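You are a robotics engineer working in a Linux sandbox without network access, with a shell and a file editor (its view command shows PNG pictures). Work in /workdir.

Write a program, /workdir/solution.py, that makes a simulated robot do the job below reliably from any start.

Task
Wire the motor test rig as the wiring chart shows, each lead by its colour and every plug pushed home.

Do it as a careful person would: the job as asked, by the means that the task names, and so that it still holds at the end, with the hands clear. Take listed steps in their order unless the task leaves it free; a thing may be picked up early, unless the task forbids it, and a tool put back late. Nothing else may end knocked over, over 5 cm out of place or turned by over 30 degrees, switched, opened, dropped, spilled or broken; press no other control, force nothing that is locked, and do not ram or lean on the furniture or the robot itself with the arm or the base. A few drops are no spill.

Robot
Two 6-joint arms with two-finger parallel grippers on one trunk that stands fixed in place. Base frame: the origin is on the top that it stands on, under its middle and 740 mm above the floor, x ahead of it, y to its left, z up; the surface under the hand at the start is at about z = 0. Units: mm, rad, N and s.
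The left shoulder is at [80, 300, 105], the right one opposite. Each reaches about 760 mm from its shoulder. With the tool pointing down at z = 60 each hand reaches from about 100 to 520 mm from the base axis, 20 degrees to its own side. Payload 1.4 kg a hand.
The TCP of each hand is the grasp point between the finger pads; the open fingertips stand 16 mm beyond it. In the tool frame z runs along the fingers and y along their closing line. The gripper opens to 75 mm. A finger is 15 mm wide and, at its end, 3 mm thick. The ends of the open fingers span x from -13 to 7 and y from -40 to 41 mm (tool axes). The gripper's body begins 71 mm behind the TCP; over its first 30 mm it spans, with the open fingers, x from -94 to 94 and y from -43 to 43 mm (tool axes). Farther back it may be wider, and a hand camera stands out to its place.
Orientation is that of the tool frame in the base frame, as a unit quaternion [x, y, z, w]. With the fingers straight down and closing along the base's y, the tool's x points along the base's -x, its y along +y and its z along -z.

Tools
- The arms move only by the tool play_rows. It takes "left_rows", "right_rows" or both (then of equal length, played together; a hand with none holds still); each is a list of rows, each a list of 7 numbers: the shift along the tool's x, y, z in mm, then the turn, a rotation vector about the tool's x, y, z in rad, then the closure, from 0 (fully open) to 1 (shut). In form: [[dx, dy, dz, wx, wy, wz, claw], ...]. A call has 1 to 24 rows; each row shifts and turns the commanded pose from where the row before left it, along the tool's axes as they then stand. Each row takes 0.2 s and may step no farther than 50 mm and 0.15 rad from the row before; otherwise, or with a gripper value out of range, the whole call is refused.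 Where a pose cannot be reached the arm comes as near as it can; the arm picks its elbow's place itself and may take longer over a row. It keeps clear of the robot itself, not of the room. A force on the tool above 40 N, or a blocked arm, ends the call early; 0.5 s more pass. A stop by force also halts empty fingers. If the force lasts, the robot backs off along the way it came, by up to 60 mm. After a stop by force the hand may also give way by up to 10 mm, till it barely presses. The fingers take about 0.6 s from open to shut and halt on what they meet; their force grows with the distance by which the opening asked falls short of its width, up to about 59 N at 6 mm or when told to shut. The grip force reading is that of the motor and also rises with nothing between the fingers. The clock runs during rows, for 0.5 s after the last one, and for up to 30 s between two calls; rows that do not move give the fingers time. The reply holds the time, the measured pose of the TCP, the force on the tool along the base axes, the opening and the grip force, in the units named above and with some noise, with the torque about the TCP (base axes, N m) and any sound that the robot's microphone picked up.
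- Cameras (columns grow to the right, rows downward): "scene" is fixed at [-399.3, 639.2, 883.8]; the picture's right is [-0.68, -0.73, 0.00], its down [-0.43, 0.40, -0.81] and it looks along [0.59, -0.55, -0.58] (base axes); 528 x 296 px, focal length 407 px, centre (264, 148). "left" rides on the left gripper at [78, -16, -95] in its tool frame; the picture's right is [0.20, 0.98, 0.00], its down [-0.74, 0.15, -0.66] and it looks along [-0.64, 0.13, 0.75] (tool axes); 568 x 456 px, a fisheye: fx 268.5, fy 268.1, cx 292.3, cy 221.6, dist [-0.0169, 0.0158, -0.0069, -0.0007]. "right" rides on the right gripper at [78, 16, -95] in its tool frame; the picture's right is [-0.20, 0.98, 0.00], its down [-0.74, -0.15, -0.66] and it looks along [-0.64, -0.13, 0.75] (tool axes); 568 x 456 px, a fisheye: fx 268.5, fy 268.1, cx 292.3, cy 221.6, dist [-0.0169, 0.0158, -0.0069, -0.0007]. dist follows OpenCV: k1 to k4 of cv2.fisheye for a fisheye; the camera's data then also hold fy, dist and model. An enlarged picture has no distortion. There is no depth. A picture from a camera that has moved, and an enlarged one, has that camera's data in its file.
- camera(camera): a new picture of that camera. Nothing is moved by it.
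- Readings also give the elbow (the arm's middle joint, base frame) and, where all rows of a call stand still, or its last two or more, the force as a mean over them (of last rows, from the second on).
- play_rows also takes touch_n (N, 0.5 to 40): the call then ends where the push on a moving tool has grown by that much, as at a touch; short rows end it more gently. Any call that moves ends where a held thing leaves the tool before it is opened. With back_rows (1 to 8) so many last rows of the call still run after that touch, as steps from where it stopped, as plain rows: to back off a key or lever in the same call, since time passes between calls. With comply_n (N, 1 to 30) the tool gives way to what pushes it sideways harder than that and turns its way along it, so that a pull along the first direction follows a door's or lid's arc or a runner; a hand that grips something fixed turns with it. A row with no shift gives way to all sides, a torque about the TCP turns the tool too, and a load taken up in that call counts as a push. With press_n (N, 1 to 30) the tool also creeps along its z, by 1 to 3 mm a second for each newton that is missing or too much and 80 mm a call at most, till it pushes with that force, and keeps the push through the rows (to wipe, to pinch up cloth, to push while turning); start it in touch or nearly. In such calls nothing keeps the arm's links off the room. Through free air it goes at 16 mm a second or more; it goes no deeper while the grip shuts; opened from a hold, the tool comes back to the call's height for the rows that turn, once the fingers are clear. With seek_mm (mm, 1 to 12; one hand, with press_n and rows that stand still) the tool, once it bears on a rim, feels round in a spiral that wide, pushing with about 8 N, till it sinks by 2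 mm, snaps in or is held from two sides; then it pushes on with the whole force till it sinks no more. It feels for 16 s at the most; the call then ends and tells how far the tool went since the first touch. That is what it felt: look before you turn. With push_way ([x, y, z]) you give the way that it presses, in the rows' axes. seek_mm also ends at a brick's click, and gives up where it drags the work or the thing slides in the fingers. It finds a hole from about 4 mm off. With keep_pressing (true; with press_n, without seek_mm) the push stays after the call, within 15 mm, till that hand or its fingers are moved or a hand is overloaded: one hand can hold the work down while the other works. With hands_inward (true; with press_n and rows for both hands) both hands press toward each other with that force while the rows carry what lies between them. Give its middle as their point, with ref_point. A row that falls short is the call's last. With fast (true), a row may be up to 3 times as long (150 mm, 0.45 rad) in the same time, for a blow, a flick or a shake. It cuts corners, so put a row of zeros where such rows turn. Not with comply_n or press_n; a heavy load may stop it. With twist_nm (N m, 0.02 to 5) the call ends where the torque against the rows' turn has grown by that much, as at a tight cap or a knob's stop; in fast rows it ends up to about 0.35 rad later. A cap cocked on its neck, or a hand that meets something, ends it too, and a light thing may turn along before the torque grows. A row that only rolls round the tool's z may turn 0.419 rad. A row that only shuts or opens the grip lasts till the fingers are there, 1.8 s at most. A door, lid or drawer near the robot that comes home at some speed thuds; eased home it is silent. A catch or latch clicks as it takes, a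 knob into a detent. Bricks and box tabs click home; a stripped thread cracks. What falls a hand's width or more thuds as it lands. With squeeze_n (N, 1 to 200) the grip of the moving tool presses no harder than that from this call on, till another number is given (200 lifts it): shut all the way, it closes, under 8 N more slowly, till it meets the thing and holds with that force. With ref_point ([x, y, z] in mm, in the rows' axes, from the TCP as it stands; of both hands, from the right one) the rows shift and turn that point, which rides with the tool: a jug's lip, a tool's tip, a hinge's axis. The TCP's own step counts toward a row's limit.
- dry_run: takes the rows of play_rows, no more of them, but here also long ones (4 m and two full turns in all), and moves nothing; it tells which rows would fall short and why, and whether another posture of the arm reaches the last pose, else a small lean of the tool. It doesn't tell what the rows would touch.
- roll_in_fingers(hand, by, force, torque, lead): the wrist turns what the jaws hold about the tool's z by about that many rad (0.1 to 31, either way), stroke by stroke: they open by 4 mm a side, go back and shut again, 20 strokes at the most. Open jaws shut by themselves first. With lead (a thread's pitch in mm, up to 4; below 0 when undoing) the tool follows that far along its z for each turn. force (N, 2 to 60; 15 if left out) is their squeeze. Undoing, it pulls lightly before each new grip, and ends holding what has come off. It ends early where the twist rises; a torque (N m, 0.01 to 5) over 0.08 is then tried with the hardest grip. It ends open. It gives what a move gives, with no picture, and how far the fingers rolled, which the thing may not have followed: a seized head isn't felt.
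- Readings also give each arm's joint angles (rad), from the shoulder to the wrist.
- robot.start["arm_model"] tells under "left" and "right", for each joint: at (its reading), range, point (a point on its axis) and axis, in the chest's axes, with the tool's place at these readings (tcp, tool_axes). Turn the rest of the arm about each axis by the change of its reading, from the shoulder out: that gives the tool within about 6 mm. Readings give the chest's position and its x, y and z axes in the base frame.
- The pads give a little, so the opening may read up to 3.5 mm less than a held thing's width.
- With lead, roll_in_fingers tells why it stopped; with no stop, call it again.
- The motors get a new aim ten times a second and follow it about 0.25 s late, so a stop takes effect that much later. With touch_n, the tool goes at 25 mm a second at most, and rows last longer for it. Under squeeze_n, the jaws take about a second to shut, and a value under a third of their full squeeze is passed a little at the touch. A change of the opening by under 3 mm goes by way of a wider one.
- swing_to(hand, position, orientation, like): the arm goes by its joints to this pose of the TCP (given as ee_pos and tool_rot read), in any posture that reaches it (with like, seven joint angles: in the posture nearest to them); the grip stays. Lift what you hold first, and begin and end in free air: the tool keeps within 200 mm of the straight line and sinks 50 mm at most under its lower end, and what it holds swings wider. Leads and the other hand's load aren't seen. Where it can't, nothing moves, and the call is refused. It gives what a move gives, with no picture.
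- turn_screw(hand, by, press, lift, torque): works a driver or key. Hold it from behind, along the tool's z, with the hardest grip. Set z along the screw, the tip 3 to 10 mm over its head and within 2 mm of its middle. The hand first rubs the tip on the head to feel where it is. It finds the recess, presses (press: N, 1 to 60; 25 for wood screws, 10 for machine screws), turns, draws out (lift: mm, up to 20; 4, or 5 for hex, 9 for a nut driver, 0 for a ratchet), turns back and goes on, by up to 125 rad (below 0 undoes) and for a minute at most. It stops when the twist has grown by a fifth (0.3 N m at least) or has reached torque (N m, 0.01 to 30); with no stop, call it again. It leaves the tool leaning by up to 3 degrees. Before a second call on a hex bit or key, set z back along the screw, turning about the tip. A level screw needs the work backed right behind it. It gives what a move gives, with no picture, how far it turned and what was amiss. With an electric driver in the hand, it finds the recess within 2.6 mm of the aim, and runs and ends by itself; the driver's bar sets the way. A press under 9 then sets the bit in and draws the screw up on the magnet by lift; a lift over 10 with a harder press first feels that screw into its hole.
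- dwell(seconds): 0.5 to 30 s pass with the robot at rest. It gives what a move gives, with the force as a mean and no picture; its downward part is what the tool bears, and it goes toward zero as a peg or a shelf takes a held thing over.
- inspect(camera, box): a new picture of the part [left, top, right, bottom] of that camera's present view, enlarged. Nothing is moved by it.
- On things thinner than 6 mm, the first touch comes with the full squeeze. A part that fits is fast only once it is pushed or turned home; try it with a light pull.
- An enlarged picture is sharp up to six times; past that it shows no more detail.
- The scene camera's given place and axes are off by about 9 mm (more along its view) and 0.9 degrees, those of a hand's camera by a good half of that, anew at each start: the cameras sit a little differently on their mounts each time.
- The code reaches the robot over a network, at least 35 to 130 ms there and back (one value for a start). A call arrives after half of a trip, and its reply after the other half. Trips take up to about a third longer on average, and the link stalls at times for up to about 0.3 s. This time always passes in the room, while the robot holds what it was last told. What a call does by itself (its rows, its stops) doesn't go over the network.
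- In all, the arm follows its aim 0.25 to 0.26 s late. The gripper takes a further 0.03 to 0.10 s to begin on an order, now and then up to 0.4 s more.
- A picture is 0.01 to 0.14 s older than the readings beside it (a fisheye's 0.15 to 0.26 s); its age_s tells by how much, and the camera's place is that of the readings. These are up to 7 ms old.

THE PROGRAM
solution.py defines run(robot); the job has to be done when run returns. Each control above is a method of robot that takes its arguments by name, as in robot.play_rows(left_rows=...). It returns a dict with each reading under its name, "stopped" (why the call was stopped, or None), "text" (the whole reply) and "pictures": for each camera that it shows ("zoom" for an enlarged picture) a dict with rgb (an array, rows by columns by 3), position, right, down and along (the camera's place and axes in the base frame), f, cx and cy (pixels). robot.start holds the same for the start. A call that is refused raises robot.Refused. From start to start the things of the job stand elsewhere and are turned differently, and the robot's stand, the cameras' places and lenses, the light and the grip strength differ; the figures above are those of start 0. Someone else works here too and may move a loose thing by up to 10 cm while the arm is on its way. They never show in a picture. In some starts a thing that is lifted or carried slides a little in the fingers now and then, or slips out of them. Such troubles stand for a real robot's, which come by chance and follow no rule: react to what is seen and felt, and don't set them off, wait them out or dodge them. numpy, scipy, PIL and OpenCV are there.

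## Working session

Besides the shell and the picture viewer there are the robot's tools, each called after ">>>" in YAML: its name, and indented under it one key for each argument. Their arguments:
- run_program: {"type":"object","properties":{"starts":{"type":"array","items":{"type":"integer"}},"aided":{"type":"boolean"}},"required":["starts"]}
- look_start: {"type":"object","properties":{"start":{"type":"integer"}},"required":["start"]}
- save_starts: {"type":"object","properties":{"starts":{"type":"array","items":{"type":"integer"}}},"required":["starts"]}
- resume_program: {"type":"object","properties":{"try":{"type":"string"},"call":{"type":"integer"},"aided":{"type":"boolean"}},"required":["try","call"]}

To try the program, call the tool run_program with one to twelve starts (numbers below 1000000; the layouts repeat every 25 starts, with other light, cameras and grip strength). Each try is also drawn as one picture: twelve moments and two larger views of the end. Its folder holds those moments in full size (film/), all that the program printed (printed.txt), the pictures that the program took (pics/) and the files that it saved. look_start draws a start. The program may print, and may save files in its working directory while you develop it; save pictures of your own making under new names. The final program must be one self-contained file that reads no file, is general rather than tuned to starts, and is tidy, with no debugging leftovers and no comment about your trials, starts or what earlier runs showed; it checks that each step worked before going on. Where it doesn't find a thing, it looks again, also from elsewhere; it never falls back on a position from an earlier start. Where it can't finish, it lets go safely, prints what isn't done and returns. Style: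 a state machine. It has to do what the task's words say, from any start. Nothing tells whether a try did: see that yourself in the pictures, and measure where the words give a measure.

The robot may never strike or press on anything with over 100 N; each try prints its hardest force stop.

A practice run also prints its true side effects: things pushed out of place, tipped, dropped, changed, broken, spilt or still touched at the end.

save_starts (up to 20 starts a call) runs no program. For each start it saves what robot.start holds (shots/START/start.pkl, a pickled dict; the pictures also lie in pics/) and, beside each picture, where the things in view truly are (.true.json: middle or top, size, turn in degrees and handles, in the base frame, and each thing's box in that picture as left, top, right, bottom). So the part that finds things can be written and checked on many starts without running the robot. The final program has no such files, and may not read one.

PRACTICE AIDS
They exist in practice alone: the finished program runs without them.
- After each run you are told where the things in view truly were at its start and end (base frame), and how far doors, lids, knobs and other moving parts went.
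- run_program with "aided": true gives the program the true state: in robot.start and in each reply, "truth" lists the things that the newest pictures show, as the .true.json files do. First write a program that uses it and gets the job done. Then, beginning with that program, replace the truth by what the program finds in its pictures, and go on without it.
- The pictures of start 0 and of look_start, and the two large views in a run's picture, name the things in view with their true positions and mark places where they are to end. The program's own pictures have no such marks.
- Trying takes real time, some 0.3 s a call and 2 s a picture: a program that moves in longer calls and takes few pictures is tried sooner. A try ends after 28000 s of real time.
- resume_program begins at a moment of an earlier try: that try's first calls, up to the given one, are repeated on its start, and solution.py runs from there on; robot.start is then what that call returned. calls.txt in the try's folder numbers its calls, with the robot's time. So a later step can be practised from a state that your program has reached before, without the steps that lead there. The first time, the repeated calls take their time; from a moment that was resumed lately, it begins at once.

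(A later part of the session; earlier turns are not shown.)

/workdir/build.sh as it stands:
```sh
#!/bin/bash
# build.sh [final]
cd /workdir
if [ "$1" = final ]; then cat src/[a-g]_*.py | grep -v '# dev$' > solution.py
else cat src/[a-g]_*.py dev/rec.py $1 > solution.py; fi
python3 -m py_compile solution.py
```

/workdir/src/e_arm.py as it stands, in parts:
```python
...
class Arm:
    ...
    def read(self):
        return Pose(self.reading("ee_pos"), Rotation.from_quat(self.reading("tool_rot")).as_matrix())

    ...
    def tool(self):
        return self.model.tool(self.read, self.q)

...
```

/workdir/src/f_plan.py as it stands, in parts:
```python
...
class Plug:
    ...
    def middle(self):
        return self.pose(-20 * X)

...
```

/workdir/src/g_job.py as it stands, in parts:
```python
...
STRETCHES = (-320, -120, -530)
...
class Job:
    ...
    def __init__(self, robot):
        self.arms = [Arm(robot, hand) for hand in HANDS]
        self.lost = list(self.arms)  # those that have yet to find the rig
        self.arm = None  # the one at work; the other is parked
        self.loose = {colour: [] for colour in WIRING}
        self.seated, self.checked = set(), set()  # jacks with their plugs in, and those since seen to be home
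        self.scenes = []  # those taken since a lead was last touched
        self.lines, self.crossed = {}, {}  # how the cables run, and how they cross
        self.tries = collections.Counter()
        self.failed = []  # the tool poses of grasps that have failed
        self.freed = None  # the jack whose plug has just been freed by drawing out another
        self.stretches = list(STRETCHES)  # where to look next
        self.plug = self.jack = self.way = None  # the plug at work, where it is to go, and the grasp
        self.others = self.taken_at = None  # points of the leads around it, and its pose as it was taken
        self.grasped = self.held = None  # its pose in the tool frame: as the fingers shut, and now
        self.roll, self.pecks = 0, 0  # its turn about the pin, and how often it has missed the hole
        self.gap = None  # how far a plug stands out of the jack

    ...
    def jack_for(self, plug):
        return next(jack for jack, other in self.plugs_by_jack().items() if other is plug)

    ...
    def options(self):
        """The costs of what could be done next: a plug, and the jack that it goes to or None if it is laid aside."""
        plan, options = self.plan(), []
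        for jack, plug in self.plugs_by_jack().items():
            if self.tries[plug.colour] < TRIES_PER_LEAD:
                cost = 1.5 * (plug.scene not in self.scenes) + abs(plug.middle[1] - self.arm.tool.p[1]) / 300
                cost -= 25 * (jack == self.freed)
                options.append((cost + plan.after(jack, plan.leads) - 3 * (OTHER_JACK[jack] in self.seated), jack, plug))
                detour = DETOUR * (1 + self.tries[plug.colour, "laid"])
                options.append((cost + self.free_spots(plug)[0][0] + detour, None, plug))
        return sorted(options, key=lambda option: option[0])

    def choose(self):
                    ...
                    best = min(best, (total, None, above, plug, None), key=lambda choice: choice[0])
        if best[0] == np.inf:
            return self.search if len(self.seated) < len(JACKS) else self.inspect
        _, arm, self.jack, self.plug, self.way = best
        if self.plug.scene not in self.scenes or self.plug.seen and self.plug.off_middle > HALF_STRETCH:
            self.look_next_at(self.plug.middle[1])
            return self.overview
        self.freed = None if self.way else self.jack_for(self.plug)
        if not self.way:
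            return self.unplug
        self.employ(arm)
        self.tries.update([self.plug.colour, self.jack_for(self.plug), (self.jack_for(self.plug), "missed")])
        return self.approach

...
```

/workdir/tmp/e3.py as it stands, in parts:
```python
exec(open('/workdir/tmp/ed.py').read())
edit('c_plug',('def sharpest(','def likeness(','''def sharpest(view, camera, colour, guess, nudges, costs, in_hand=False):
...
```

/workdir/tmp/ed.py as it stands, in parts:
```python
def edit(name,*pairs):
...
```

```bash
cd /workdir && cat src/c_plug.py
```

```text
# ---------------------------------------------------------------- the plugs

TINTS = {  # (log R/G, log B/G) of each lead, less that of the table
    "red": (0.85, 0.17), "orange": (0.37, -0.45), "yellow": (-0.03, -0.8),
    "green": (-0.75, -0.25), "blue": (-0.6, 0.83), "black": (-0.17, 0.28),
}


class Shape:
    """A kind of plug.  Its frame sits in the body's front face, x along the pin, z up."""

    def __init__(self, section, body, pin, boot):
        self.body, self.pin, self.boot = body, pin, boot
        self.half = np.max(section)
        corners = np.c_[np.zeros(len(section)), section[np.argsort(np.arctan2(*section.T))]]
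        sides = zip(corners, np.roll(corners, 1, 0))
        self.rim = np.vstack([np.linspace(a, b, int(np.linalg.norm(b - a) / 0.6), False) for a, b in sides])
        circle = np.array([(np.cos(a), np.sin(a)) for a in np.arange(12) * np.pi / 6])
        self.parts = [np.array([(x, y, z) for x, ring in rings for y, z in ring]) for rings in (
            [(0, section), (-body, section)],
            [(-body, 4.0 * circle), (-body - boot, 3.0 * circle)],
            [(-body - boot, 2.2 * circle), (-body - boot - 30, 6 * circle)])]


def section(half, flat):
    return np.array([(a * y, b * z) for y, z in ((half, flat), (flat, half)) for a in (-1, 1) for b in (-1, 1)])


BANANA = Shape(section(5.5, 2.28), body=25.8, pin=14.0, boot=10.0)
BLADE = Shape(section(6.0, 5.2), body=24.7, pin=7.0, boot=10.0)


def shape_of(colour):
    return BLADE if colour == "orange" else BANANA


def tint_of(rgb):
    """Log R/G, log B/G and log brightness."""
    level = np.log(rgb + 8)
    return np.stack([level[..., 0] - level[..., 1], level[..., 2] - level[..., 1], level.mean(-1)], -1)


def table_tint(view):
    """The tint of the bare table in front of the rig, or None if too little of it shows."""
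    xs, ys = np.meshgrid(np.arange(-260, -15, 6.0), view.camera.p[1] + np.arange(-150, 150, 6.0))
    points = view.camera.inv()(np.c_[xs.ravel(), ys.ravel(), np.zeros(xs.size)])
    tints = tint_of(sample(view.image, view.pixel(points))[view.shows(points)])
    tints = tints[(tints[:, 0] > 0) & (tints[:, 0] < 0.45) & (tints[:, 1] < -0.05) & (tints[:, 1] > -0.6)]
    return np.median(tints, 0) if len(tints) > 60 else None


def find_colours(view, table):
    """Marks in a picture where each lead's colour shows.  table is the tint of the bare table."""
    tint = tint_of(view.image) - table
    hue, level = tint[..., :2], tint[..., 2]
    names = [name for name in TINTS if name != "black"]
    share = hue @ unit([TINTS[name] for name in names]).T.astype(np.float32)
    vivid = (view.image / np.exp([table[0], 0, table[1]]).astype(np.float32)).std(2)
    inner = vivid > 0.5 * cv2.dilate(vivid, np.ones((5, 5)))
    masks = {name: (share.argmax(-1) == k) & (share[..., k] > (0.5 if name == "blue" else 0.4) * np.hypot(*TINTS[name]))
             for k, name in enumerate(names)}
    for name in ("orange", "yellow"):
        masks[name] &= inner
    masks["orange"] = cv2.morphologyEx(masks["orange"].astype(np.uint8), cv2.MORPH_OPEN, np.ones((2, 2)), anchor=(0, 0)) > 0
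    grey, window = view.image.mean(2), np.ones((5, 5))
    darkest, lightest = cv2.erode(grey, window), cv2.dilate(grey, window)
    fringe = cv2.dilate((masks["blue"] | masks["green"]).astype(np.uint8), window) > 0
    fringe |= (grey > 0.5 * (darkest + lightest) + 3) & (level > -0.55)
    thin = cv2.morphologyEx(level, cv2.MORPH_BLACKHAT, np.ones((7, 7))) > 0.35
    thin &= cv2.dilate(sum(masks.values()).astype(np.uint8), np.ones((9, 9))) == 0
    masks["black"] = ((np.linalg.norm(hue - TINTS["black"], axis=-1) < 0.22) | thin) & (level < -0.25) & ~fringe
    view.masks = {name: cv2.GaussianBlur(mask.astype(np.float32), (0, 0), 0.6) * view.clear for name, mask in masks.items()}
    view.covered = np.minimum(1, sum(view.masks.values()) + 1 - view.clear)
    view.bare = ((np.linalg.norm(hue, axis=-1) < 0.14) & (level > -0.5)).astype(np.float32)


def lying(x, y, heading, shape):
    return Pose([x, y, shape.half], turn(heading * Z))


def outline(shape, eye):
    """Points on the plug's outline as seen from eye (plug frame): place, outward normal, tangent."""
    axes = np.linalg.svd(-(eye + shape.body / 2 * X)[None])[2]

    def flat(points):
        seen = (points - eye) @ axes.T
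        return (seen[:, 1:] / np.abs(seen[:, :1]) * 100).astype(np.float32)

    hulls = [part[cv2.convexHull(flat(part), returnPoints=False)[:, 0]] for part in shape.parts]
    rims, rows = [flat(hull) for hull in hulls], []
    for k, hull in enumerate(hulls[:2]):
        for a, b in zip(hull, np.roll(hull, -1, 0)):
            tangent = unit(b - a)
            normal = unit(np.cross(tangent, a - eye))
            normal *= np.sign(normal @ (a - hull.mean(0)))
            count = int(np.linalg.norm(np.cross(b - a, unit(a - eye))) / 0.9)
            for t in (np.arange(count) + 1) / (count + 1):
                point = a + t * (b - a)
                beside = flat((point + 0.8 * normal)[None])[0].tolist()
                if all(cv2.pointPolygonTest(rim, beside, False) < 0 for j, rim in enumerate(rims) if j != k):
                    rows.append((point, normal, tangent))
    return np.reshape(rows, (-1, 3, 3)).transpose(1, 0, 2)


def match_outline(view, colour, in_camera, reach):
    """Looks up to reach mm to either side of each outline point for the end of the plug's colour."""
    points, normals, tangents = outline(shape_of(colour), in_camera.inv().p)
    pixels, normal, scale = view.across(in_camera(points), normals @ in_camera.R.T, tangents @ in_camera.R.T)
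    offsets = (reach * scale + 2)[:, None] * np.linspace(-1, 1, 61)
    lines = pixels[:, None] + offsets[..., None] * normal[:, None]
    level, clear = sample(view.masks[colour], lines), sample(view.hidden(colour), lines) < 0.2
    falls = (level[:, :-1] >= 0.5) & (level[:, 1:] < 0.5) & clear[:, :-1] & clear[:, 1:]
    row, best = np.arange(len(points)), np.where(falls, np.abs(offsets[:, 1:]), np.inf).argmin(1)
    between = (level[row, best] - 0.5) / np.maximum(level[row, best] - level[row, best + 1], 1e-6)
    found = pixels + (offsets[row, best] + between * (offsets[:, 1] - offsets[:, 0]))[:, None] * normal
    good = falls.any(1)
    return points[good], found[good], normal[good], scale[good], int(clear[:, 30].sum())


def fit_plug(sights, colour, guess, sigma, reaches=(4, 2.5, 1.5, 1.0)):
    """Fits a plug to pictures, each with its camera's pose.  sigma tells how far (plug axes) it may be from the guess.

    Gives the pose, the share of the outline in view that fits, and the number of points that do.
    """
    nudge, prior = np.zeros(6), np.diag(1 / np.square(sigma))

    def placed(d=0):
        return guess * Pose().nudged(nudge + d)

    for reach in reaches:
        matches = [match_outline(view, colour, camera.inv() * placed(), reach) for view, camera in sights]

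        def misses(d):
            return np.concatenate([((view.pixel((camera.inv() * placed(d))(points)) - found) * normal).sum(1) / scale
                                   for (view, camera), (points, found, normal, scale, _) in zip(sights, matches)])

        miss, J = jacobian(misses, POSE_STEPS)
        doubt = np.hypot(0.25, 0.5 / np.concatenate([match[3] for match in matches]))
        step = np.zeros(6)
        for slack in np.geomspace(reach, reach / 4, 6):
            weights = 1 / (1 + (miss + J @ step) ** 2 / (doubt ** 2 + slack ** 2)) ** 2 / (1.5 * doubt) ** 2
            step = np.linalg.solve(J.T @ (weights[:, None] * J) + prior, -J.T @ (weights * miss) - prior @ nudge)
        nudge = nudge + step
    fitting = int((np.abs(miss + J @ step) < 2 * doubt).sum())
    return placed(), fitting / max(1, sum(match[4] for match in matches)), fitting


def sharpest(view, camera, colour, guess, nudges, costs, in_hand=False):
    """Which nudge (plug axes) lays the rims of a plug's body best on edges of the picture, and how well, from 0 to 1."""
    shape, shade, scores = shape_of(colour), np.log(view.image + 10), 0
    in_camera, turns = camera.inv() * guess, Rotation.from_rotvec(nudges[:, 3:]).as_matrix()
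    others = (sum(view.masks[name] for name in TINTS if name not in (colour, "black")) > 0.5).astype(np.uint8)
    others = cv2.dilate(cv2.morphologyEx(others, cv2.MORPH_OPEN, np.ones((7, 7))), np.ones((9, 9))).astype(np.float32)
    up = shape.rim @ unit(in_camera.inv().p * (0, 1, 1))
    aside = np.sqrt(np.maximum(0, (shape.rim ** 2).sum(1) - up ** 2))
    upper, lower = up > 3.5, (up < -2.5) & (aside > 2.8)
    for x, chosen in ((0, upper), (-shape.body, upper), (-shape.body, lower)):
        rims = ((size * shape.rim[chosen] + x * X) @ turns.transpose(0, 2, 1) + nudges[:, None, :3] for size in (1, 1.1))
        on, beyond = (view.pixel(in_camera(rim)) for rim in rims)
        step = unit(beyond - on) * 0.3 * view.focal[0] / np.linalg.norm(in_camera(x * X))
        contrast = np.tanh(np.linalg.norm(sample(shade, on + step) - sample(shade, on - step), axis=2) / 0.3)
        if x:
            contrast *= np.maximum(*(sample(view.masks[colour], on + k * step) for k in (-3, 3)))
            contrast *= 1 - (in_hand and chosen is lower) * 0.6 * sample(view.masks[colour], on + 3 * step)
            contrast += in_hand * (0.4 - contrast) * sample(others, on - step)  # the edges of other leads tell nothing
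        else:
            contrast *= 1 - np.maximum(*(sample(view.bare, on - k * step) for k in (2.5, 6)))
            contrast *= 1 - in_hand * 0.45 * (1 - sample(view.bare, on + 3 * step))  # the table shows beyond its front
        shown = sample(view.clear, on + step) * sample(view.clear, on - step)
        scores = scores + (shown * contrast).sum(1) / (shown.sum(1) + 1) / 3
    best = np.argmax(scores - costs)
    return nudges[best], scores[best]


def likeness(views, colour, middles, axes):
    """How much the pictures look like a plug whose body has each of these middles and axes, from 0 to 1."""
    shape = shape_of(colour)
    end, side = shape.body / 2, shape.half
    groups = [[(a, b) for a in np.linspace(3 - end, end - 3, 5) for b in (1.8 - side, 0, side - 1.8)],
              [(a, b) for a in np.linspace(3 - end, end - 3, 4) for b in (-side - 3, side + 3)],
              [(a, b) for a in (0, 3) for b in (-3.5, -1.5, 1.5, 3.5)],
              [(-end - a, 0) for a in (6, 9, 12, 15)],
              [(-end - a, b) for a in (12, 16) for b in (-5.5, 5.5)]]
    offsets, ends = np.concatenate(groups), np.cumsum([len(group) for group in groups])
    total, weight = 0, 0.1
    for view in views:
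        sight = unit(middles - view.camera.p)
        sideways = np.cross(axes, sight)
        overhang = side * np.abs((sight * axes).sum(1)) / np.maximum(np.linalg.norm(sideways, axis=1), 0.3)
        along = np.tile(offsets[:, 0], (len(middles), 1))
        along[:, ends[1]:ends[2]] += end + 2.5 + overhang[:, None]
        points = middles[:, None] + along[..., None] * axes[:, None] + offsets[:, 1, None] * unit(sideways)[:, None]
        index = view.index(points)
        own = view.masks[colour][index]
        shown = 1 - view.covered[index] + own
        body, _, _, boot, _ = (part.mean(1) for part in np.split(np.minimum(1, own + 1 - shown), ends[:-1], axis=1))
        _, flank, front, _, waist = (part.mean(1) for part in np.split(own, ends[:-1], axis=1))
        seen = shown[:, :ends[0]].mean(1) ** 2 * ~backdrop(view, middles, colour)
        total = total + seen * body * (1 - flank) * (1 - front) * (0.4 + 0.6 * boot) * (1 - 0.6 * waist)
        weight = weight + seen
    return total / weight


def backdrop(view, points, colour):
    """Whether the rig, where it shows behind these points, has this colour itself."""
    eye = view.camera.p
    behind = eye + (points - eye) * (-eye[0] / np.maximum(points[:, :1] - eye[0], 1e-3))
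    alike = np.full(len(points), colour == "black")
    for first, last, _, paint in BOXES:
        alike |= (paint == colour) & (first - 40 < -behind[:, 1]) & (-behind[:, 1] < last + 40)
    return alike & (behind[:, 2] > -3)


def settle(views, colour, guess):
    """A plug's pose from pictures and the share of its outline that fits.  One that nearly lies flat is taken to."""
    shape, sights = shape_of(colour), [(view, view.camera) for view in views]
    plug, share, _ = fit_plug(sights, colour, guess, [3, 3, 3, 0.01, 0.15, 0.2], (3.5, 2, 1.2))
    if plug(-shape.body / 2 * X)[2] < shape.half + 2 and abs(plug.slope) < 0.14:
        flat = lying(*plug.p[:2], plug.heading, shape)
        plug, share, _ = fit_plug(sights, colour, flat, [2, 2, 0.1, 0.01, 0.01, 0.1], (2, 1.2))
    return plug, share


class Scene:
    """Where the leads are in space: the cells that no picture shows bare and two show in a lead's colour."""

    CELL, BARE = 2.5, 64
    AXES = np.array([turn(heading * Z) @ turn(-slope * Y) @ X for heading in np.arange(36) * np.pi / 18
                     for slope in np.radians([0, -14, 14, -30, 30, -50, 50])])

    def __init__(self, views, low, high):
        self.views, self.clouds, self.middle = views, {}, (low[1] + high[1]) / 2
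        pictures = []
        for view in views:
            masks = (cv2.dilate((view.masks[name] > 0.4).astype(np.uint8), np.ones((3, 3))) for name in TINTS)
            code = sum(mask << k for k, mask in enumerate(masks))
            pictures.append((np.where(code, code, self.BARE) * view.clear).astype(np.uint8))
        layers = []
        for z in np.arange(low[2], high[2], self.CELL):
            cells = np.mgrid[low[0]:high[0]:self.CELL, low[1]:high[1]:self.CELL, z:z + 1].reshape(3, -1).T
            for view, picture in zip(views, pictures):
                cells = cells[picture[view.index(cells)] != self.BARE]
            layers.append(cells)
        cells = np.vstack(layers)
        codes = np.array([picture[view.index(cells)] for view, picture in zip(views, pictures)])
        for k, colour in enumerate(TINTS):
            votes = (codes >> k & 1).astype(bool)
            cloud, votes = cells[votes.sum(0) > 1], votes[:, votes.sum(0) > 1]
            merit, needed = (40.0 * votes.sum(0) - cloud[:, 2] + 100).astype(np.float32), np.zeros(len(cloud), bool)
            for view, vote in zip(views, votes):  # a cell counts if it is the likeliest cause of some pixel
                best, index = np.zeros(view.clear.shape, np.float32), view.index(cloud)
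                np.maximum.at(best, index, merit * vote)
                vote &= ~backdrop(view, cloud, colour)
                needed |= vote & (merit > cv2.dilate(best, np.ones((3, 3)))[index] - 11)
            self.clouds[colour] = cloud[needed & (votes.sum(0) > 1) & (cloud[:, 0] < -6) & (cloud[:, 1] < TRAY_EDGE)]

    def spans(self, y):
        return np.abs(y - self.middle) < 270

    def taken(self, points):
        """How surely some lead is at each of these points: no picture may show it bare."""
        return np.min([view.covered[view.index(points)] for view in self.views], 0)

    def fade(self):
        """Lets go of the pictures, but for where they show leads."""
        for view in self.views:
            view.image = view.masks = view.bare = None

    def plugs(self, colour, wanted):
        """Scores and poses of what looks like a loose plug of this colour, the best first."""
        shape, cloud, girth = shape_of(colour), self.clouds[colour], 0
        for view in self.views:
            inside = cv2.distanceTransform((view.masks[colour] > 0.5).astype(np.uint8), cv2.DIST_L2, 3)
            width = inside[view.index(cloud)] * np.linalg.norm(cloud - view.camera.p, axis=1) / view.focal[0]
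            girth = np.maximum(girth, width * ~backdrop(view, cloud, colour))
        middles = cloud[(girth > 4) & (girth < 11) & ((cloud[:, 0] < -45) | (cloud[:, 2] < 30))]
        if not len(middles):
            return []
        stout, middles = cKDTree(cloud[girth > 3]), middles[::len(middles) // 350 + 1]
        middles, axes = np.repeat(middles, len(self.AXES), 0), np.tile(self.AXES, (len(middles), 1))
        for reach in (-7, 7):
            within = stout.query(middles + reach * axes, distance_upper_bound=2.5)[0] < np.inf
            middles, axes = middles[within], axes[within]
        parts = np.array_split(np.arange(len(middles)), len(middles) // 2000 + 1)
        scores = np.concatenate([likeness(self.views, colour, middles[part], axes[part]) for part in parts])
        scores, found = scores * (1 - 0.15 * np.abs(axes[:, 2])), []
        while len(found) <= wanted and scores.max(initial=0) > 0.35 and sum(score > 0.75 for score, _ in found) < wanted:
            best = scores.argmax()
            plug, share = settle(self.views, colour, pointing(middles[best] + shape.body / 2 * axes[best], axes[best]))
            turned = plug * Pose(-shape.body * X, turn(np.pi * Z))
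            if len(self.trace(colour, turned, 100)) > len(self.trace(colour, plug, 100)) + 10:  # the cable marks its back
                plug, share = settle(self.views, colour, turned)
            middle = plug(-shape.body / 2 * X)
            if all(np.linalg.norm(middle - other(-shape.body / 2 * X)) > 9 for _, other in found):
                score = max(scores[best], *likeness(self.views, colour, middle[None], plug.R.T[:1]))
                found.append((score * (0.5 + 0.5 * share), plug))
            scores[np.linalg.norm(middles - middles[best], axis=1) < 6] = 0
            scores[(np.abs(plug.inv()(middles) + shape.body / 2 * X) < (shape.body, shape.half + 3, 14)).all(1)] = 0
        return sorted(found, key=lambda hit: -hit[0])

    def trace(self, colour, plug, length):
        """Follows the cable from a plug for up to so many mm, in points 5 mm apart."""
        shape, cloud = shape_of(colour), self.clouds[colour]
        line, direction = [plug(-(shape.body + shape.boot) * X)], -plug.R[:, 0]
        while 5 * len(line) < length:
            offsets = (cloud - line[-1]) * (1, 1, 0.7)
            distance = np.linalg.norm(offsets, axis=1)
            ahead = offsets @ direction / np.maximum(distance, 1e-6)
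            for reach, cone in ((13, 0.6), (26, 0.75), (48, 0.8)):
                near = (distance > 5) & (distance < reach) & (ahead > cone)
                if near.sum() > 2:
                    break
            else:
                break
            pull = np.exp((ahead[near] - 1) / 0.15) @ unit(cloud[near] - line[-1])
            direction = unit(0.25 * direction + unit(pull))
            line.append(line[-1] + 5 * direction)
        return np.array(line)
```

```bash
cd /workdir && diff -r old/src_v27 src | cut -c1-170; cat tmp/ed.py
```

```text
diff -r old/src_v27/c_plug.py src/c_plug.py
291a292,294
>             turned = plug * Pose(-shape.body * X, turn(np.pi * Z))
>             if len(self.trace(colour, turned, 100)) > len(self.trace(colour, plug, 100)) + 10:  # the cable marks its back
>                 plug, share = settle(self.views, colour, turned)
diff -r old/src_v27/f_plan.py src/f_plan.py
31c31
<     """A loose plug: its pose, the scene that showed it, and its cable as far as that could be followed."""
---
>     """A loose plug: its pose, the scene that showed it, and its cable as far as that could be followed.
33,34c33,37
<     def __init__(self, colour, pose, scene):
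<         self.colour, self.shape, self.pose, self.scene = colour, shape_of(colour), pose, scene
---
>     One that was not seen itself is taken to be where its cable was lost from sight.
>     """
> 
>     def __init__(self, colour, pose, scene, seen=True):
>         self.colour, self.shape, self.pose, self.scene, self.seen = colour, shape_of(colour), pose, scene, seen
154c157,158
<     handles = [(0.25 * (back - 6), plug.pose * Pose((back - shape.body) * X), shape.half) for back in (6, 9, 13, 17, 21)]
---
>     handles = [(0.25 * (back - 6), plug.pose * Pose((back - shape.body) * X), shape.half)
>                for back in (6, 9, 13, 17, 21) if plug.seen]
diff -r old/src_v27/g_job.py src/g_job.py
35a36
>         self.freed = None  # the jack whose plug has just been freed by drawing out another
158a160,172
>     def note_cable_ends(self):
>         """Where the second plug of a lead keeps eluding the hand, follows the cable to it from the first."""
>         for jack in self.seated:
>             colour, missed = LEAD_OF[jack], self.tries[OTHER_JACK[jack], "missed"]
>             if self.open_jacks(colour) and missed and missed % 2 == 0:
>                 lines = {scene: scene.trace(colour, seated_pose(jack), CABLE_LENGTH[colour]) for scene in self.scenes}
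>                 scene, line = max(lines.items(), key=lambda item: len(item[1]))
>                 note(self, "cable end", colour, len(line), line[-1])  # dev
>                 if len(line) > 30:
>                     shape = shape_of(colour)
>                     end = pointing(line[-1], line[-1] - line[-5]) * Pose((shape.boot + shape.body) * X)
>                     self.loose[colour] = [Plug(colour, end, scene, seen=False)]
> 
286c300,303
<         return self.overview if self.stretches else self.choose
---
>         if self.stretches:
>             return self.overview
>         self.note_cable_ends()
>         return self.choose
293a311
>                 cost -= 25 * (jack == self.freed)
320c338
<         if self.plug.scene not in self.scenes or self.plug.off_middle > HALF_STRETCH:
---
>         if self.plug.scene not in self.scenes or self.plug.seen and self.plug.off_middle > HALF_STRETCH:
322a341
>         self.freed = None if self.way else self.jack_for(self.plug)
337c356
<         if self.tries["search"] > 6:
---
>         if self.tries["search"] > 8:
338a358
>         self.tries.update((jack, "missed") for jack in JACKS if jack not in self.seated)
357c377
<         pose, _ = settle(plug.scene.views + [steep, view], plug.colour, plug.pose)
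---
>         pose = settle(plug.scene.views + [steep, view], plug.colour, plug.pose)[0] if plug.seen else plug.pose
359,360c379,380
<         note(self, "hover", pose.p, round(np.degrees(pose.heading)), round(np.degrees(pose.slope)), round(_, 2), round(there, 2), steep.fitting, view.fitting, (plug.pos
<         if there < 0.3:
---
>         note(self, "hover", pose.p, round(np.degrees(pose.heading)), round(np.degrees(pose.slope)), 0.0, round(there, 2), steep.fitting, view.fitting, (plug.pose.inv() 
>         if plug.seen and there < 0.3:
364c384
<         close = Plug(plug.colour, pose, near)
---
>         close = Plug(plug.colour, pose, near, plug.seen)
def edit(name,*pairs):
    fn=f'/workdir/src/{name}.py'; s=open(fn).read()
    for p in pairs:
        if len(p)==2:
            assert s.count(p[0])==1,(name,p[0],s.count(p[0])); s=s.replace(*p)
        else:
            a=s.index(p[0]); b=s.index(p[1],a) if p[1] else len(s); s=s[:a]+p[2]+s[b:]
    open(fn,'w').write(s)
```

```bash
cd /workdir && cp -r src old/src_v28_standin && cp old/src_v27/f_plan.py src/f_plan.py && cp old/src_v27/g_job.py src/g_job.py && python3 - <<'E'
exec(open('/workdir/tmp/ed.py').read())
edit('g_job',
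("        self.stretches = list(STRETCHES)  # where to look next\n","        self.freed = None  # the jack whose plug has just been freed by drawing out another\n        self.stretches = list(STRETCHES)  # where to look next\n"),
("abs(plug.middle[1] - self.arm.tool.p[1]) / 300\n","abs(plug.middle[1] - self.arm.tool.p[1]) / 300\n                cost -= 25 * (jack == self.freed)\n"),
("        if not self.way:\n            return self.unplug\n","        self.freed = None if self.way else self.jack_for(self.plug)\n        if not self.way:\n            return self.unplug\n"),
('self.tries["search"] > 6','self.tries["search"] > 8'))
E
diff -r old/src_v27 src | cut -c1-150; ./build.sh && rm -rf old/src_v28 && cp -r src old/src_v28; cat src/e_arm.py
```

```text
diff -r old/src_v27/c_plug.py src/c_plug.py
291a292,294
>             turned = plug * Pose(-shape.body * X, turn(np.pi * Z))
>             if len(self.trace(colour, turned, 100)) > len(self.trace(colour, plug, 100)) + 10:  # the cable marks its back
>                 plug, share = settle(self.views, colour, turned)
diff -r old/src_v27/g_job.py src/g_job.py
35a36
>         self.freed = None  # the jack whose plug has just been freed by drawing out another
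293a295
>                 cost -= 25 * (jack == self.freed)
322a325
>         self.freed = None if self.way else self.jack_for(self.plug)
337c340
<         if self.tries["search"] > 6:
---
>         if self.tries["search"] > 8:


# ---------------------------------------------------------------- one arm

FULL_OPENING = 75.0
SLOW = 12  # mm a row: a stop by force then comes well under 100 N
FINGER_SECTIONS = [  # of the finger on +y, shut, in the tool frame: from its tip to where it flares out at its root
    [(7, 0, 16), (7, 3.4, 16), (-1, 0, 14.5), (-1, 3, 14.5), (-9, 0, 7)],
    [(7, 0, -9), (7, 8, -9), (-22, 0, -9), (-22, 6, -9)],
    [(8, 0, -39), (8, 19.7, -39), (-50, 0, -39), (-50, 19, -39)],
    [(x, y, z) for x in (8, -92) for y in (0, 25.5) for z in (-53, -75)]]
FINGER = [np.array(lower + upper, float) for lower, upper in itertools.pairwise(FINGER_SECTIONS)]  # convex parts
FINGERTIP = np.array([6, 1.7, 16])
PALM = np.array([(x, y, z) for x in (0, -90) for y in (-62, 62) for z in (-70, -135)], float)
CAMERA_HOUSING = np.array([(x, y, z) for x in (40, 94) for y in (-40, 40) for z in (-75, -125)], float)
STIFFNESS = np.array([300, 330, 330, 11, 11, 11]) * 1000.0  # of the joints, N mm per rad
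FLEX = 0.33  # mm per newton by which the readings run ahead of a hand that pushes
SHOULDER_ROOM = 62.0  # the hand has to keep this far from the shoulder's upright axis
SOUNDS = ("snap", "pop")  # of a plug that goes home, and of one that comes out


def hand_parts(opening):
    return [(part + opening / 2 * Y) * (1, side, 1) for part in FINGER for side in (-1, 1)] + [PALM]


def extent(nudge):
    """The size of a nudge in mm, its turn counted at the length of the hand."""
    return max(np.linalg.norm(nudge[:3]), 170 * np.linalg.norm(nudge[3:]))


def limited(nudge, most):
    return nudge / max(1, extent(nudge) / most)


class Arm:
    """Moves one hand in the rig frame and takes its pictures."""

    def __init__(self, robot, hand):
        self.robot, self.hand, self.reply = robot, hand, robot.start
        self.side = 1 if hand == "left" else -1
        chain = Chain(robot.start["arm_model"][hand], np.array(robot.start["chest position"], float))
        self.model = HandModel(chain, self.read.inv() * View(robot.start["pictures"][hand]).as_read)
        self.command = self.read  # where the rows have sent the hand
        self.slack = np.zeros(6)  # how far the command is kept beyond its aim, against friction, sag and load
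        self.unsure = False  # whether a stop has moved the command since the hand last stood free
        self.closure = 0.0
        self.table = None  # the bare table's tint in this hand's pictures
        self.heard = set()

    def reading(self, name):
        return self.reply[f"{self.hand}_{name}"]

    @property
    def read(self):
        return Pose(self.reading("ee_pos"), Rotation.from_quat(self.reading("tool_rot")).as_matrix())

    @property
    def q(self):
        return np.array(self.reading("joint angles"), float)[self.model.chain.joints]

    @property
    def width(self):
        return self.reading("gripper_width")

    @property
    def tool(self):
        return self.model.tool(self.read, self.q)

    @property
    def lag(self):
        """How far the hand trails its command: about 3 mm for each newton that holds it back."""
        return self.command.minus(self.read)

    def effort(self, goal, margin=0.04):
        """How hard a tool pose is for the arm: 0 with the wrist at ease, and infinite if it cannot get there."""
        reading, q, short = self.model.reading_for(goal, margin=margin)
        from_shoulder = reading(filled(CAMERA_HOUSING)) - self.model.chain.points[0]
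        if short > 1 or np.linalg.norm(from_shoulder[:, :2], axis=1).min() < SHOULDER_ROOM:
            return np.inf
        return 5 * max(0, abs(q[-1]) - 1.4)

    def reaches(self, *goals, margin=0.04):
        return all(self.effort(goal, margin) < np.inf for goal in goals)

    def steer(self, *aims, step=35, rest=1):
        """Sends the hand through these poses of the base frame.  Tells whether it got there without a stop."""
        rows = []
        for aim in aims:
            way = aim.nudged(self.slack).minus(self.command)
            count = max(1, int(np.ceil(max(np.linalg.norm(way[:3]) / step, np.linalg.norm(way[3:]) / 0.13))))
            for _ in range(count):
                rows.append(np.r_[way[:3] @ self.command.R, way[3:] @ self.command.R] / count)
                self.command = self.command.nudged(way / count)
        rows = [[float(v) for v in (*row, self.closure)] for row in rows + [np.zeros(6)] * rest]
        for first in range(0, len(rows), 24):
            self.reply = self.robot.play_rows(**{f"{self.hand}_rows": rows[first:first + 24]})
            self.heard |= {sound for line in self.reply["text"].splitlines() for sound in SOUNDS
                           if line.startswith("heard") and sound in line}
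            if self.reply["stopped"] or "out of reach" in self.reply["text"]:  # either moves the command to the hand
                self.stand_free()
                self.unsure = True
                return False
        return True

    def stand_free(self):
        """Takes the command to be where the hand is."""
        self.command, self.slack, self.unsure = self.read, np.zeros(6), False

    def fly(self, aim):
        """Goes through free air to a pose of the base frame.  Tells whether it got near."""
        for _ in range(3):
            self.slack = np.zeros(6)
            self.steer(aim)
            if not self.reply["stopped"]:
                self.stand_free()
            if extent(aim.minus(self.read)) < 15:
                return True
        return False

    def hover(self, pose):
        """Goes to a place to look from.  If need be the hand leans forward, turns, or stays a little short of it."""
        ways = itertools.product(range(0, 31, 6), (0, 25, -25, 50, -50))
        for lean, spin in sorted(ways, key=lambda way: way[0] + abs(way[1])):
            goal = Pose(pose.p, turn(np.radians(spin) * Z) @ pose.R @ turn(-np.radians(lean) * Y))
            if self.reaches(goal, margin=0.1):
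                return self.fly(self.model.reading_for(goal, margin=0.1)[0])
        aim, q, _ = self.model.reading_for(pose * Pose(R=turn(-0.35 * Y)), margin=0.1)
        nearest = self.model.chain.forward(q)[0]
        return extent(aim.minus(nearest)) < 80 and nearest.p[2] > aim.p[2] - 25 and self.fly(nearest)

    def move(self, *goals, **pace):
        """Goes through these tool poses in straight lines.  If the arm has to dodge, it makes for the last anew."""
        self.slack = limited(self.slack, 6)
        aims = [self.model.reading_for(goal, self.q)[0] for goal in goals]
        return self.steer(*aims, **pace) or not self.reply["stopped"] and self.steer(aims[-1], **pace)

    def correct(self, *goals, step=SLOW, most=14):
        """Goes to tool poses nearby, making up for the hand's lag by at most so many mm."""
        self.slack = limited(self.lag, most)
        return self.steer(*(self.model.reading_for(goal, self.q)[0] for goal in goals), step=step)

    def bear(self, goal, force, point, step=4):
        """Aims so that the soft joints, with the tool at goal, exert this force at this point."""
        reading, q, _ = self.model.reading_for(goal, self.q)
        into_base = reading.R @ goal.R.T
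        pose, J = self.model.chain.forward(q)
        torques = J.T @ np.r_[into_base @ force, into_base @ np.cross(point - goal.p, force)]
        return self.steer(self.model.chain.forward(q + torques / STIFFNESS)[0] * pose.inv() * reading, step=step)

    def open_to(self, opening):
        """Sets the opening for the moves that follow."""
        self.closure = float(np.clip(1 - opening / FULL_OPENING, 0, 1))

    def grip(self, opening):
        self.open_to(opening)
        return self.steer(rest=3)

    def let_loose(self, opening):
        """Takes any load off the arm, so that the hand will not spring away, and opens."""
        if extent(self.lag) > 9:
            self.slack = np.zeros(6)
            self.steer(self.read, step=SLOW)
        self.grip(opening)

    def find_fingertips(self, views):
        """Learns the camera's seat from the open fingertips, seen against different places of the table."""
        view = views[0]
        grey = np.max([v.image.mean(2) / np.median(v.image.mean(2)[v.clear > 0]) for v in views], 0)
        down, found = hand_pose([0, 0, 0], 0, 30).R.T @ -Z, []
        tips = [(FINGERTIP + self.width / 2 * Y) * (1, side, 1) for side in (-1, 1)]
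        for tip in tips:
            guess, lower = view.pixel(self.model.seat().inv()([tip, tip + down]))
            along, per_mm = unit(lower - guess), np.linalg.norm(lower - guess)
            a, b = np.mgrid[-30:16:0.1, -22:22:0.1] * per_mm
            pixels = guess + a[..., None] * along + b[..., None] * (-along[1], along[0])
            patch = sample(grey.astype(np.float32), pixels)
            dark, light = np.percentile(patch[:200], 10), np.percentile(patch[200:], 60)
            labels = cv2.connectedComponents((patch < 0.55 * dark + 0.45 * light).astype(np.uint8))[1]
            if light < 1.5 * dark or not labels[:40].any():
                return False
            finger = labels == np.bincount(labels[:40].ravel())[1:].argmax() + 1
            last = np.flatnonzero(finger.any(1)).max()
            columns = np.flatnonzero(finger[max(0, last - 12)])
            if last > len(finger) - 5 or not 15 < np.ptp(columns) < 70:
                return False
            found.append(pixels[last, int(round(columns.mean()))])

        def misses(d):
            return (view.pixel(self.model.seat(d).inv()(tips)) - found).ravel()

        miss, J = jacobian(misses, self.model.STEPS)
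        if miss @ np.linalg.solve(J @ self.model.spread @ J.T + np.eye(4), miss) > 25:
            return False
        self.model.learn(misses, np.eye(4) / 0.5 ** 2)
        return True

    def enlarge(self, wide, point, size):
        """An enlarged picture of so many mm around a point in the camera's axes."""
        half = min(size / 2 * wide.focal[0] / np.linalg.norm(point), 200)
        rows, columns = wide.clear.shape
        u, v = np.clip(wide.pixel(point), half + 1, (columns - half - 1, rows - half - 1))
        box = [int(round(value)) for value in (u - half, v - half, u + half, v + half)]
        return View(self.robot.inspect(camera=self.hand, box=box)["pictures"]["zoom"])

    def look(self, point=None, size=70, plugs=(), afresh=False):
        """A wide picture and, with a point of the rig frame, an enlarged one.  They tell the hand where it is.

        plugs are the convex parts (rig frame) of what stands before the jacks.
        """
        into_camera, seat = (self.tool * self.model.seat()).inv(), self.model.seat().inv()
        hand = [seat(part) for part in hand_parts(self.width)]
        views = [View(self.robot.camera(camera=self.hand)["pictures"][self.hand]).without(hand, 2.0)]
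        if point is not None:
            views.append(self.enlarge(views[0], into_camera(point), size).without(hand, 0.5))
        covers = [into_camera(part) for part in plugs]
        fitting = self.model.follow([view.without(covers, 1.5) for view in views], self.q, afresh)
        tool = self.model.tool(views[0].as_read * self.model.nominal_seat.inv(), self.q)
        for view in views:
            view.camera, view.fitting = tool * self.model.seat(), fitting
        tint = table_tint(views[0])
        self.table = self.table if tint is None else tint
        if self.table is not None:
            for view in views:
                find_colours(view, self.table)
        return views
```

```bash
cd /workdir && cat dev/summ.sh; cat dev/final_sheet.py; cat dev/rec.py; ls runs | tail -30; df -h /workdir | tail -1
```

```text
#!/bin/bash
for r in $(ls -d runs/$1_start* | sort -t t -k3 -n); do echo "${r##*start}: $(cat $r/printed.txt | wc -l) EXC=$(grep -c EXC $r/notes.txt) steps=$(grep -c STATE $r/notes.txt) $(grep -o 'STATE [a-z_]*' $r/notes.txt | sort | uniq -c | awk '$3~/^(approach|set_down|unplug|push_again|search|put_back|let_go|push|release)$/{printf "%s=%s ",$3,$1}')"; done
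# last close-up of chosen jacks for each start: final_sheet.py RUN out.png [jack,jack..]
import sys,glob,os,re
from PIL import Image, ImageDraw
runs=sorted(glob.glob(f'/workdir/runs/{sys.argv[1]}_start*'),key=lambda r:int(r.split('start')[1])); jacks=sys.argv[3].split(',')
S=130; W=Image.new('RGB',(S*len(runs),S*len(jacks)))
for i,r in enumerate(runs):
    files=sorted((f for f in glob.glob(r+'/pics/*.png') if not os.path.basename(f).startswith('000')),key=lambda f:int(os.path.basename(f).split('_')[0]))
    nums=[int(l.split()[0]) for l in open(r+'/calls.txt') if l.split()[-1] in('camera','inspect')]; fs=dict(zip(nums,files))
    for j,jack in enumerate(jacks):
        n=[int(l.split()[0]) for l in open(r+'/notes.txt') if f'seated {jack} ' in l][-1]
        im=Image.open(fs[n]).convert('RGB').rotate(180).resize((S,S),Image.LANCZOS); ImageDraw.Draw(im).text((2,2),r.split('start')[1],fill=(255,255,0)); W.paste(im,(i*S,j*S))
W.save(sys.argv[2])


# ---- development only: record every call
import pickle as _pickle, time as _time
np.set_printoptions(suppress=True, linewidth=220, precision=2)
class _Recorder:
    def __init__(s, robot):
        s._r = robot; s.start = robot.start; s.Refused = robot.Refused; s.calls = []; s.f = open('calls.pkl', 'wb')
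        _pickle.dump(robot.start, s.f)
    def __getattr__(s, name):
        def call(**kw):
            try: r = getattr(s._r, name)(**kw)
            except s.Refused as e:
                _pickle.dump((name, kw, str(e)), s.f); s.calls.append(name); raise
            s.calls.append(name)
            slim = dict(r, pictures={k: {a: b for a, b in p.items() if a != 'rgb'} for k, p in r.get('pictures', {}).items()})
            _pickle.dump((name, kw, slim), s.f); s.f.flush()
            return r
        return call
_run = run
def run(robot):
    _run(robot if type(robot).__name__ == 'Replay' else _Recorder(robot))
def note(job, *a):
    arm = job.arm or job.arms[0]
    t = max(x.reply['t'] for x in job.arms)
    print(len(getattr(arm.robot, 'calls', ())), f'{t:.0f}s', arm.hand[0], *a, ('STOP ' + str(arm.reply['stopped'])[:90]) if arm.reply.get('stopped') else '', flush=True, file=_notes)
_look = Arm.look
def _logged_look(self, *a, **k):
    vs = _look(self, *a, **k); v = vs[-1]; tool = v.camera * self.model.seat().inv()
    if type(self.robot).__name__ != 'Replay':
        with open('looks.pkl', 'ab') as f:
            _pickle.dump((len(self.robot.calls), self.hand, v.camera.p, v.camera.R, tool.p, tool.R, self.table, v.fitting, self.width, self.model.state.copy()), f)
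    return vs
Arm.look = _logged_look
_notes = open('notes.txt', 'a')
020_start69
020_start70
020_start71
020_start72
021_start73
021_start74
021_start75
021_start76
021_start77
021_start78
021_start79
021_start80
021_start81
021_start82
021_start83
021_start84
022_start0
023_start0
024_start101
024_start103
024_start108
024_start128
024_start85
024_start87
024_start89
024_start91
024_start93
024_start95
024_start97
024_start99
/dev/vda        252G   14G   68G  17% /
```

```bash
cd /workdir && sed -i 's/n=\[int(l.split()\[0\]) for l in open(r+.\/notes.txt.) if f.seated {jack} . in l\]\[-1\]/ns=[int(l.split()[0]) for l in open(r+"\/notes.txt") if f"seated {jack} " in l]\n        if not ns: continue\n        n=ns[-1]/' dev/final_sheet.py && python3 dev/final_sheet.py 024 tmp/a.png "controller C,motor 2,motor 3,controller B" && ls runs/024_start85
```

```text
calls.pkl
calls.txt
film
film.png
looks.pkl
notes.txt
pics
printed.txt
solution.py
```

View /workdir/tmp/a.png

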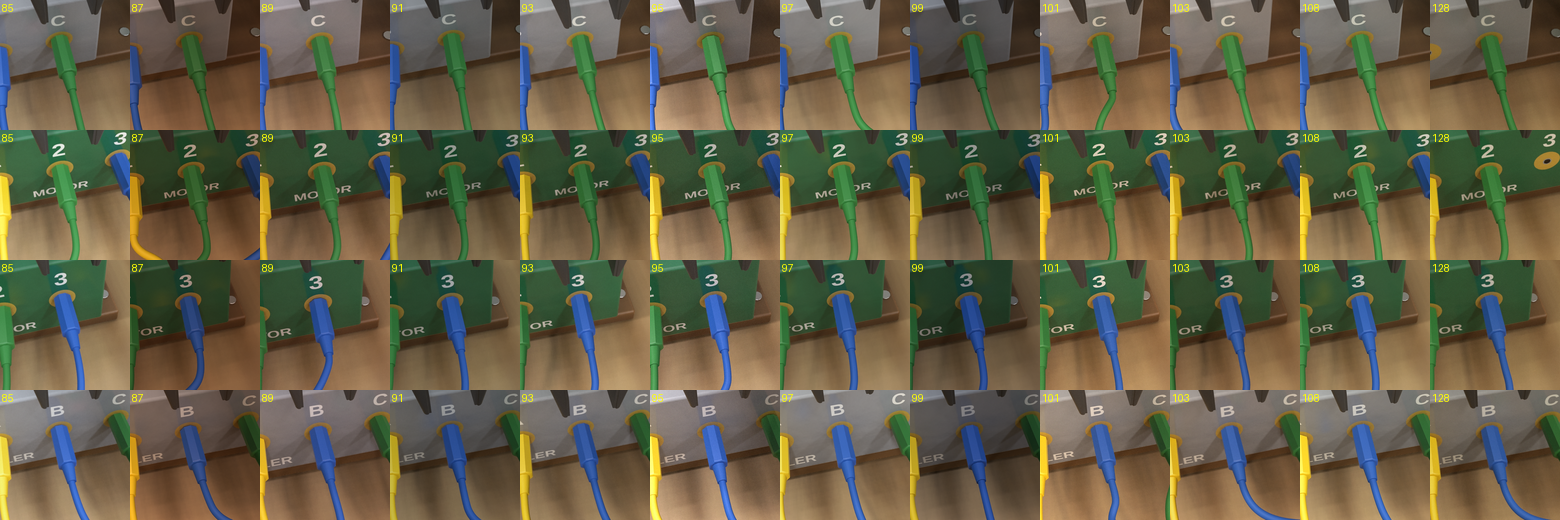

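```bash
cd /workdir && ./build.sh && diff -r old/src_v28 src && grep -c "note_cable_ends" solution.py; grep -n "self.freed" solution.py; wc -l solution.py
```

```text
0
1387:        self.freed = None  # the jack whose plug has just been freed by drawing out another
1646:                cost -= 25 * (jack == self.freed)
1676:        self.freed = None if self.way else self.jack_for(self.plug)
1983 solution.py
```

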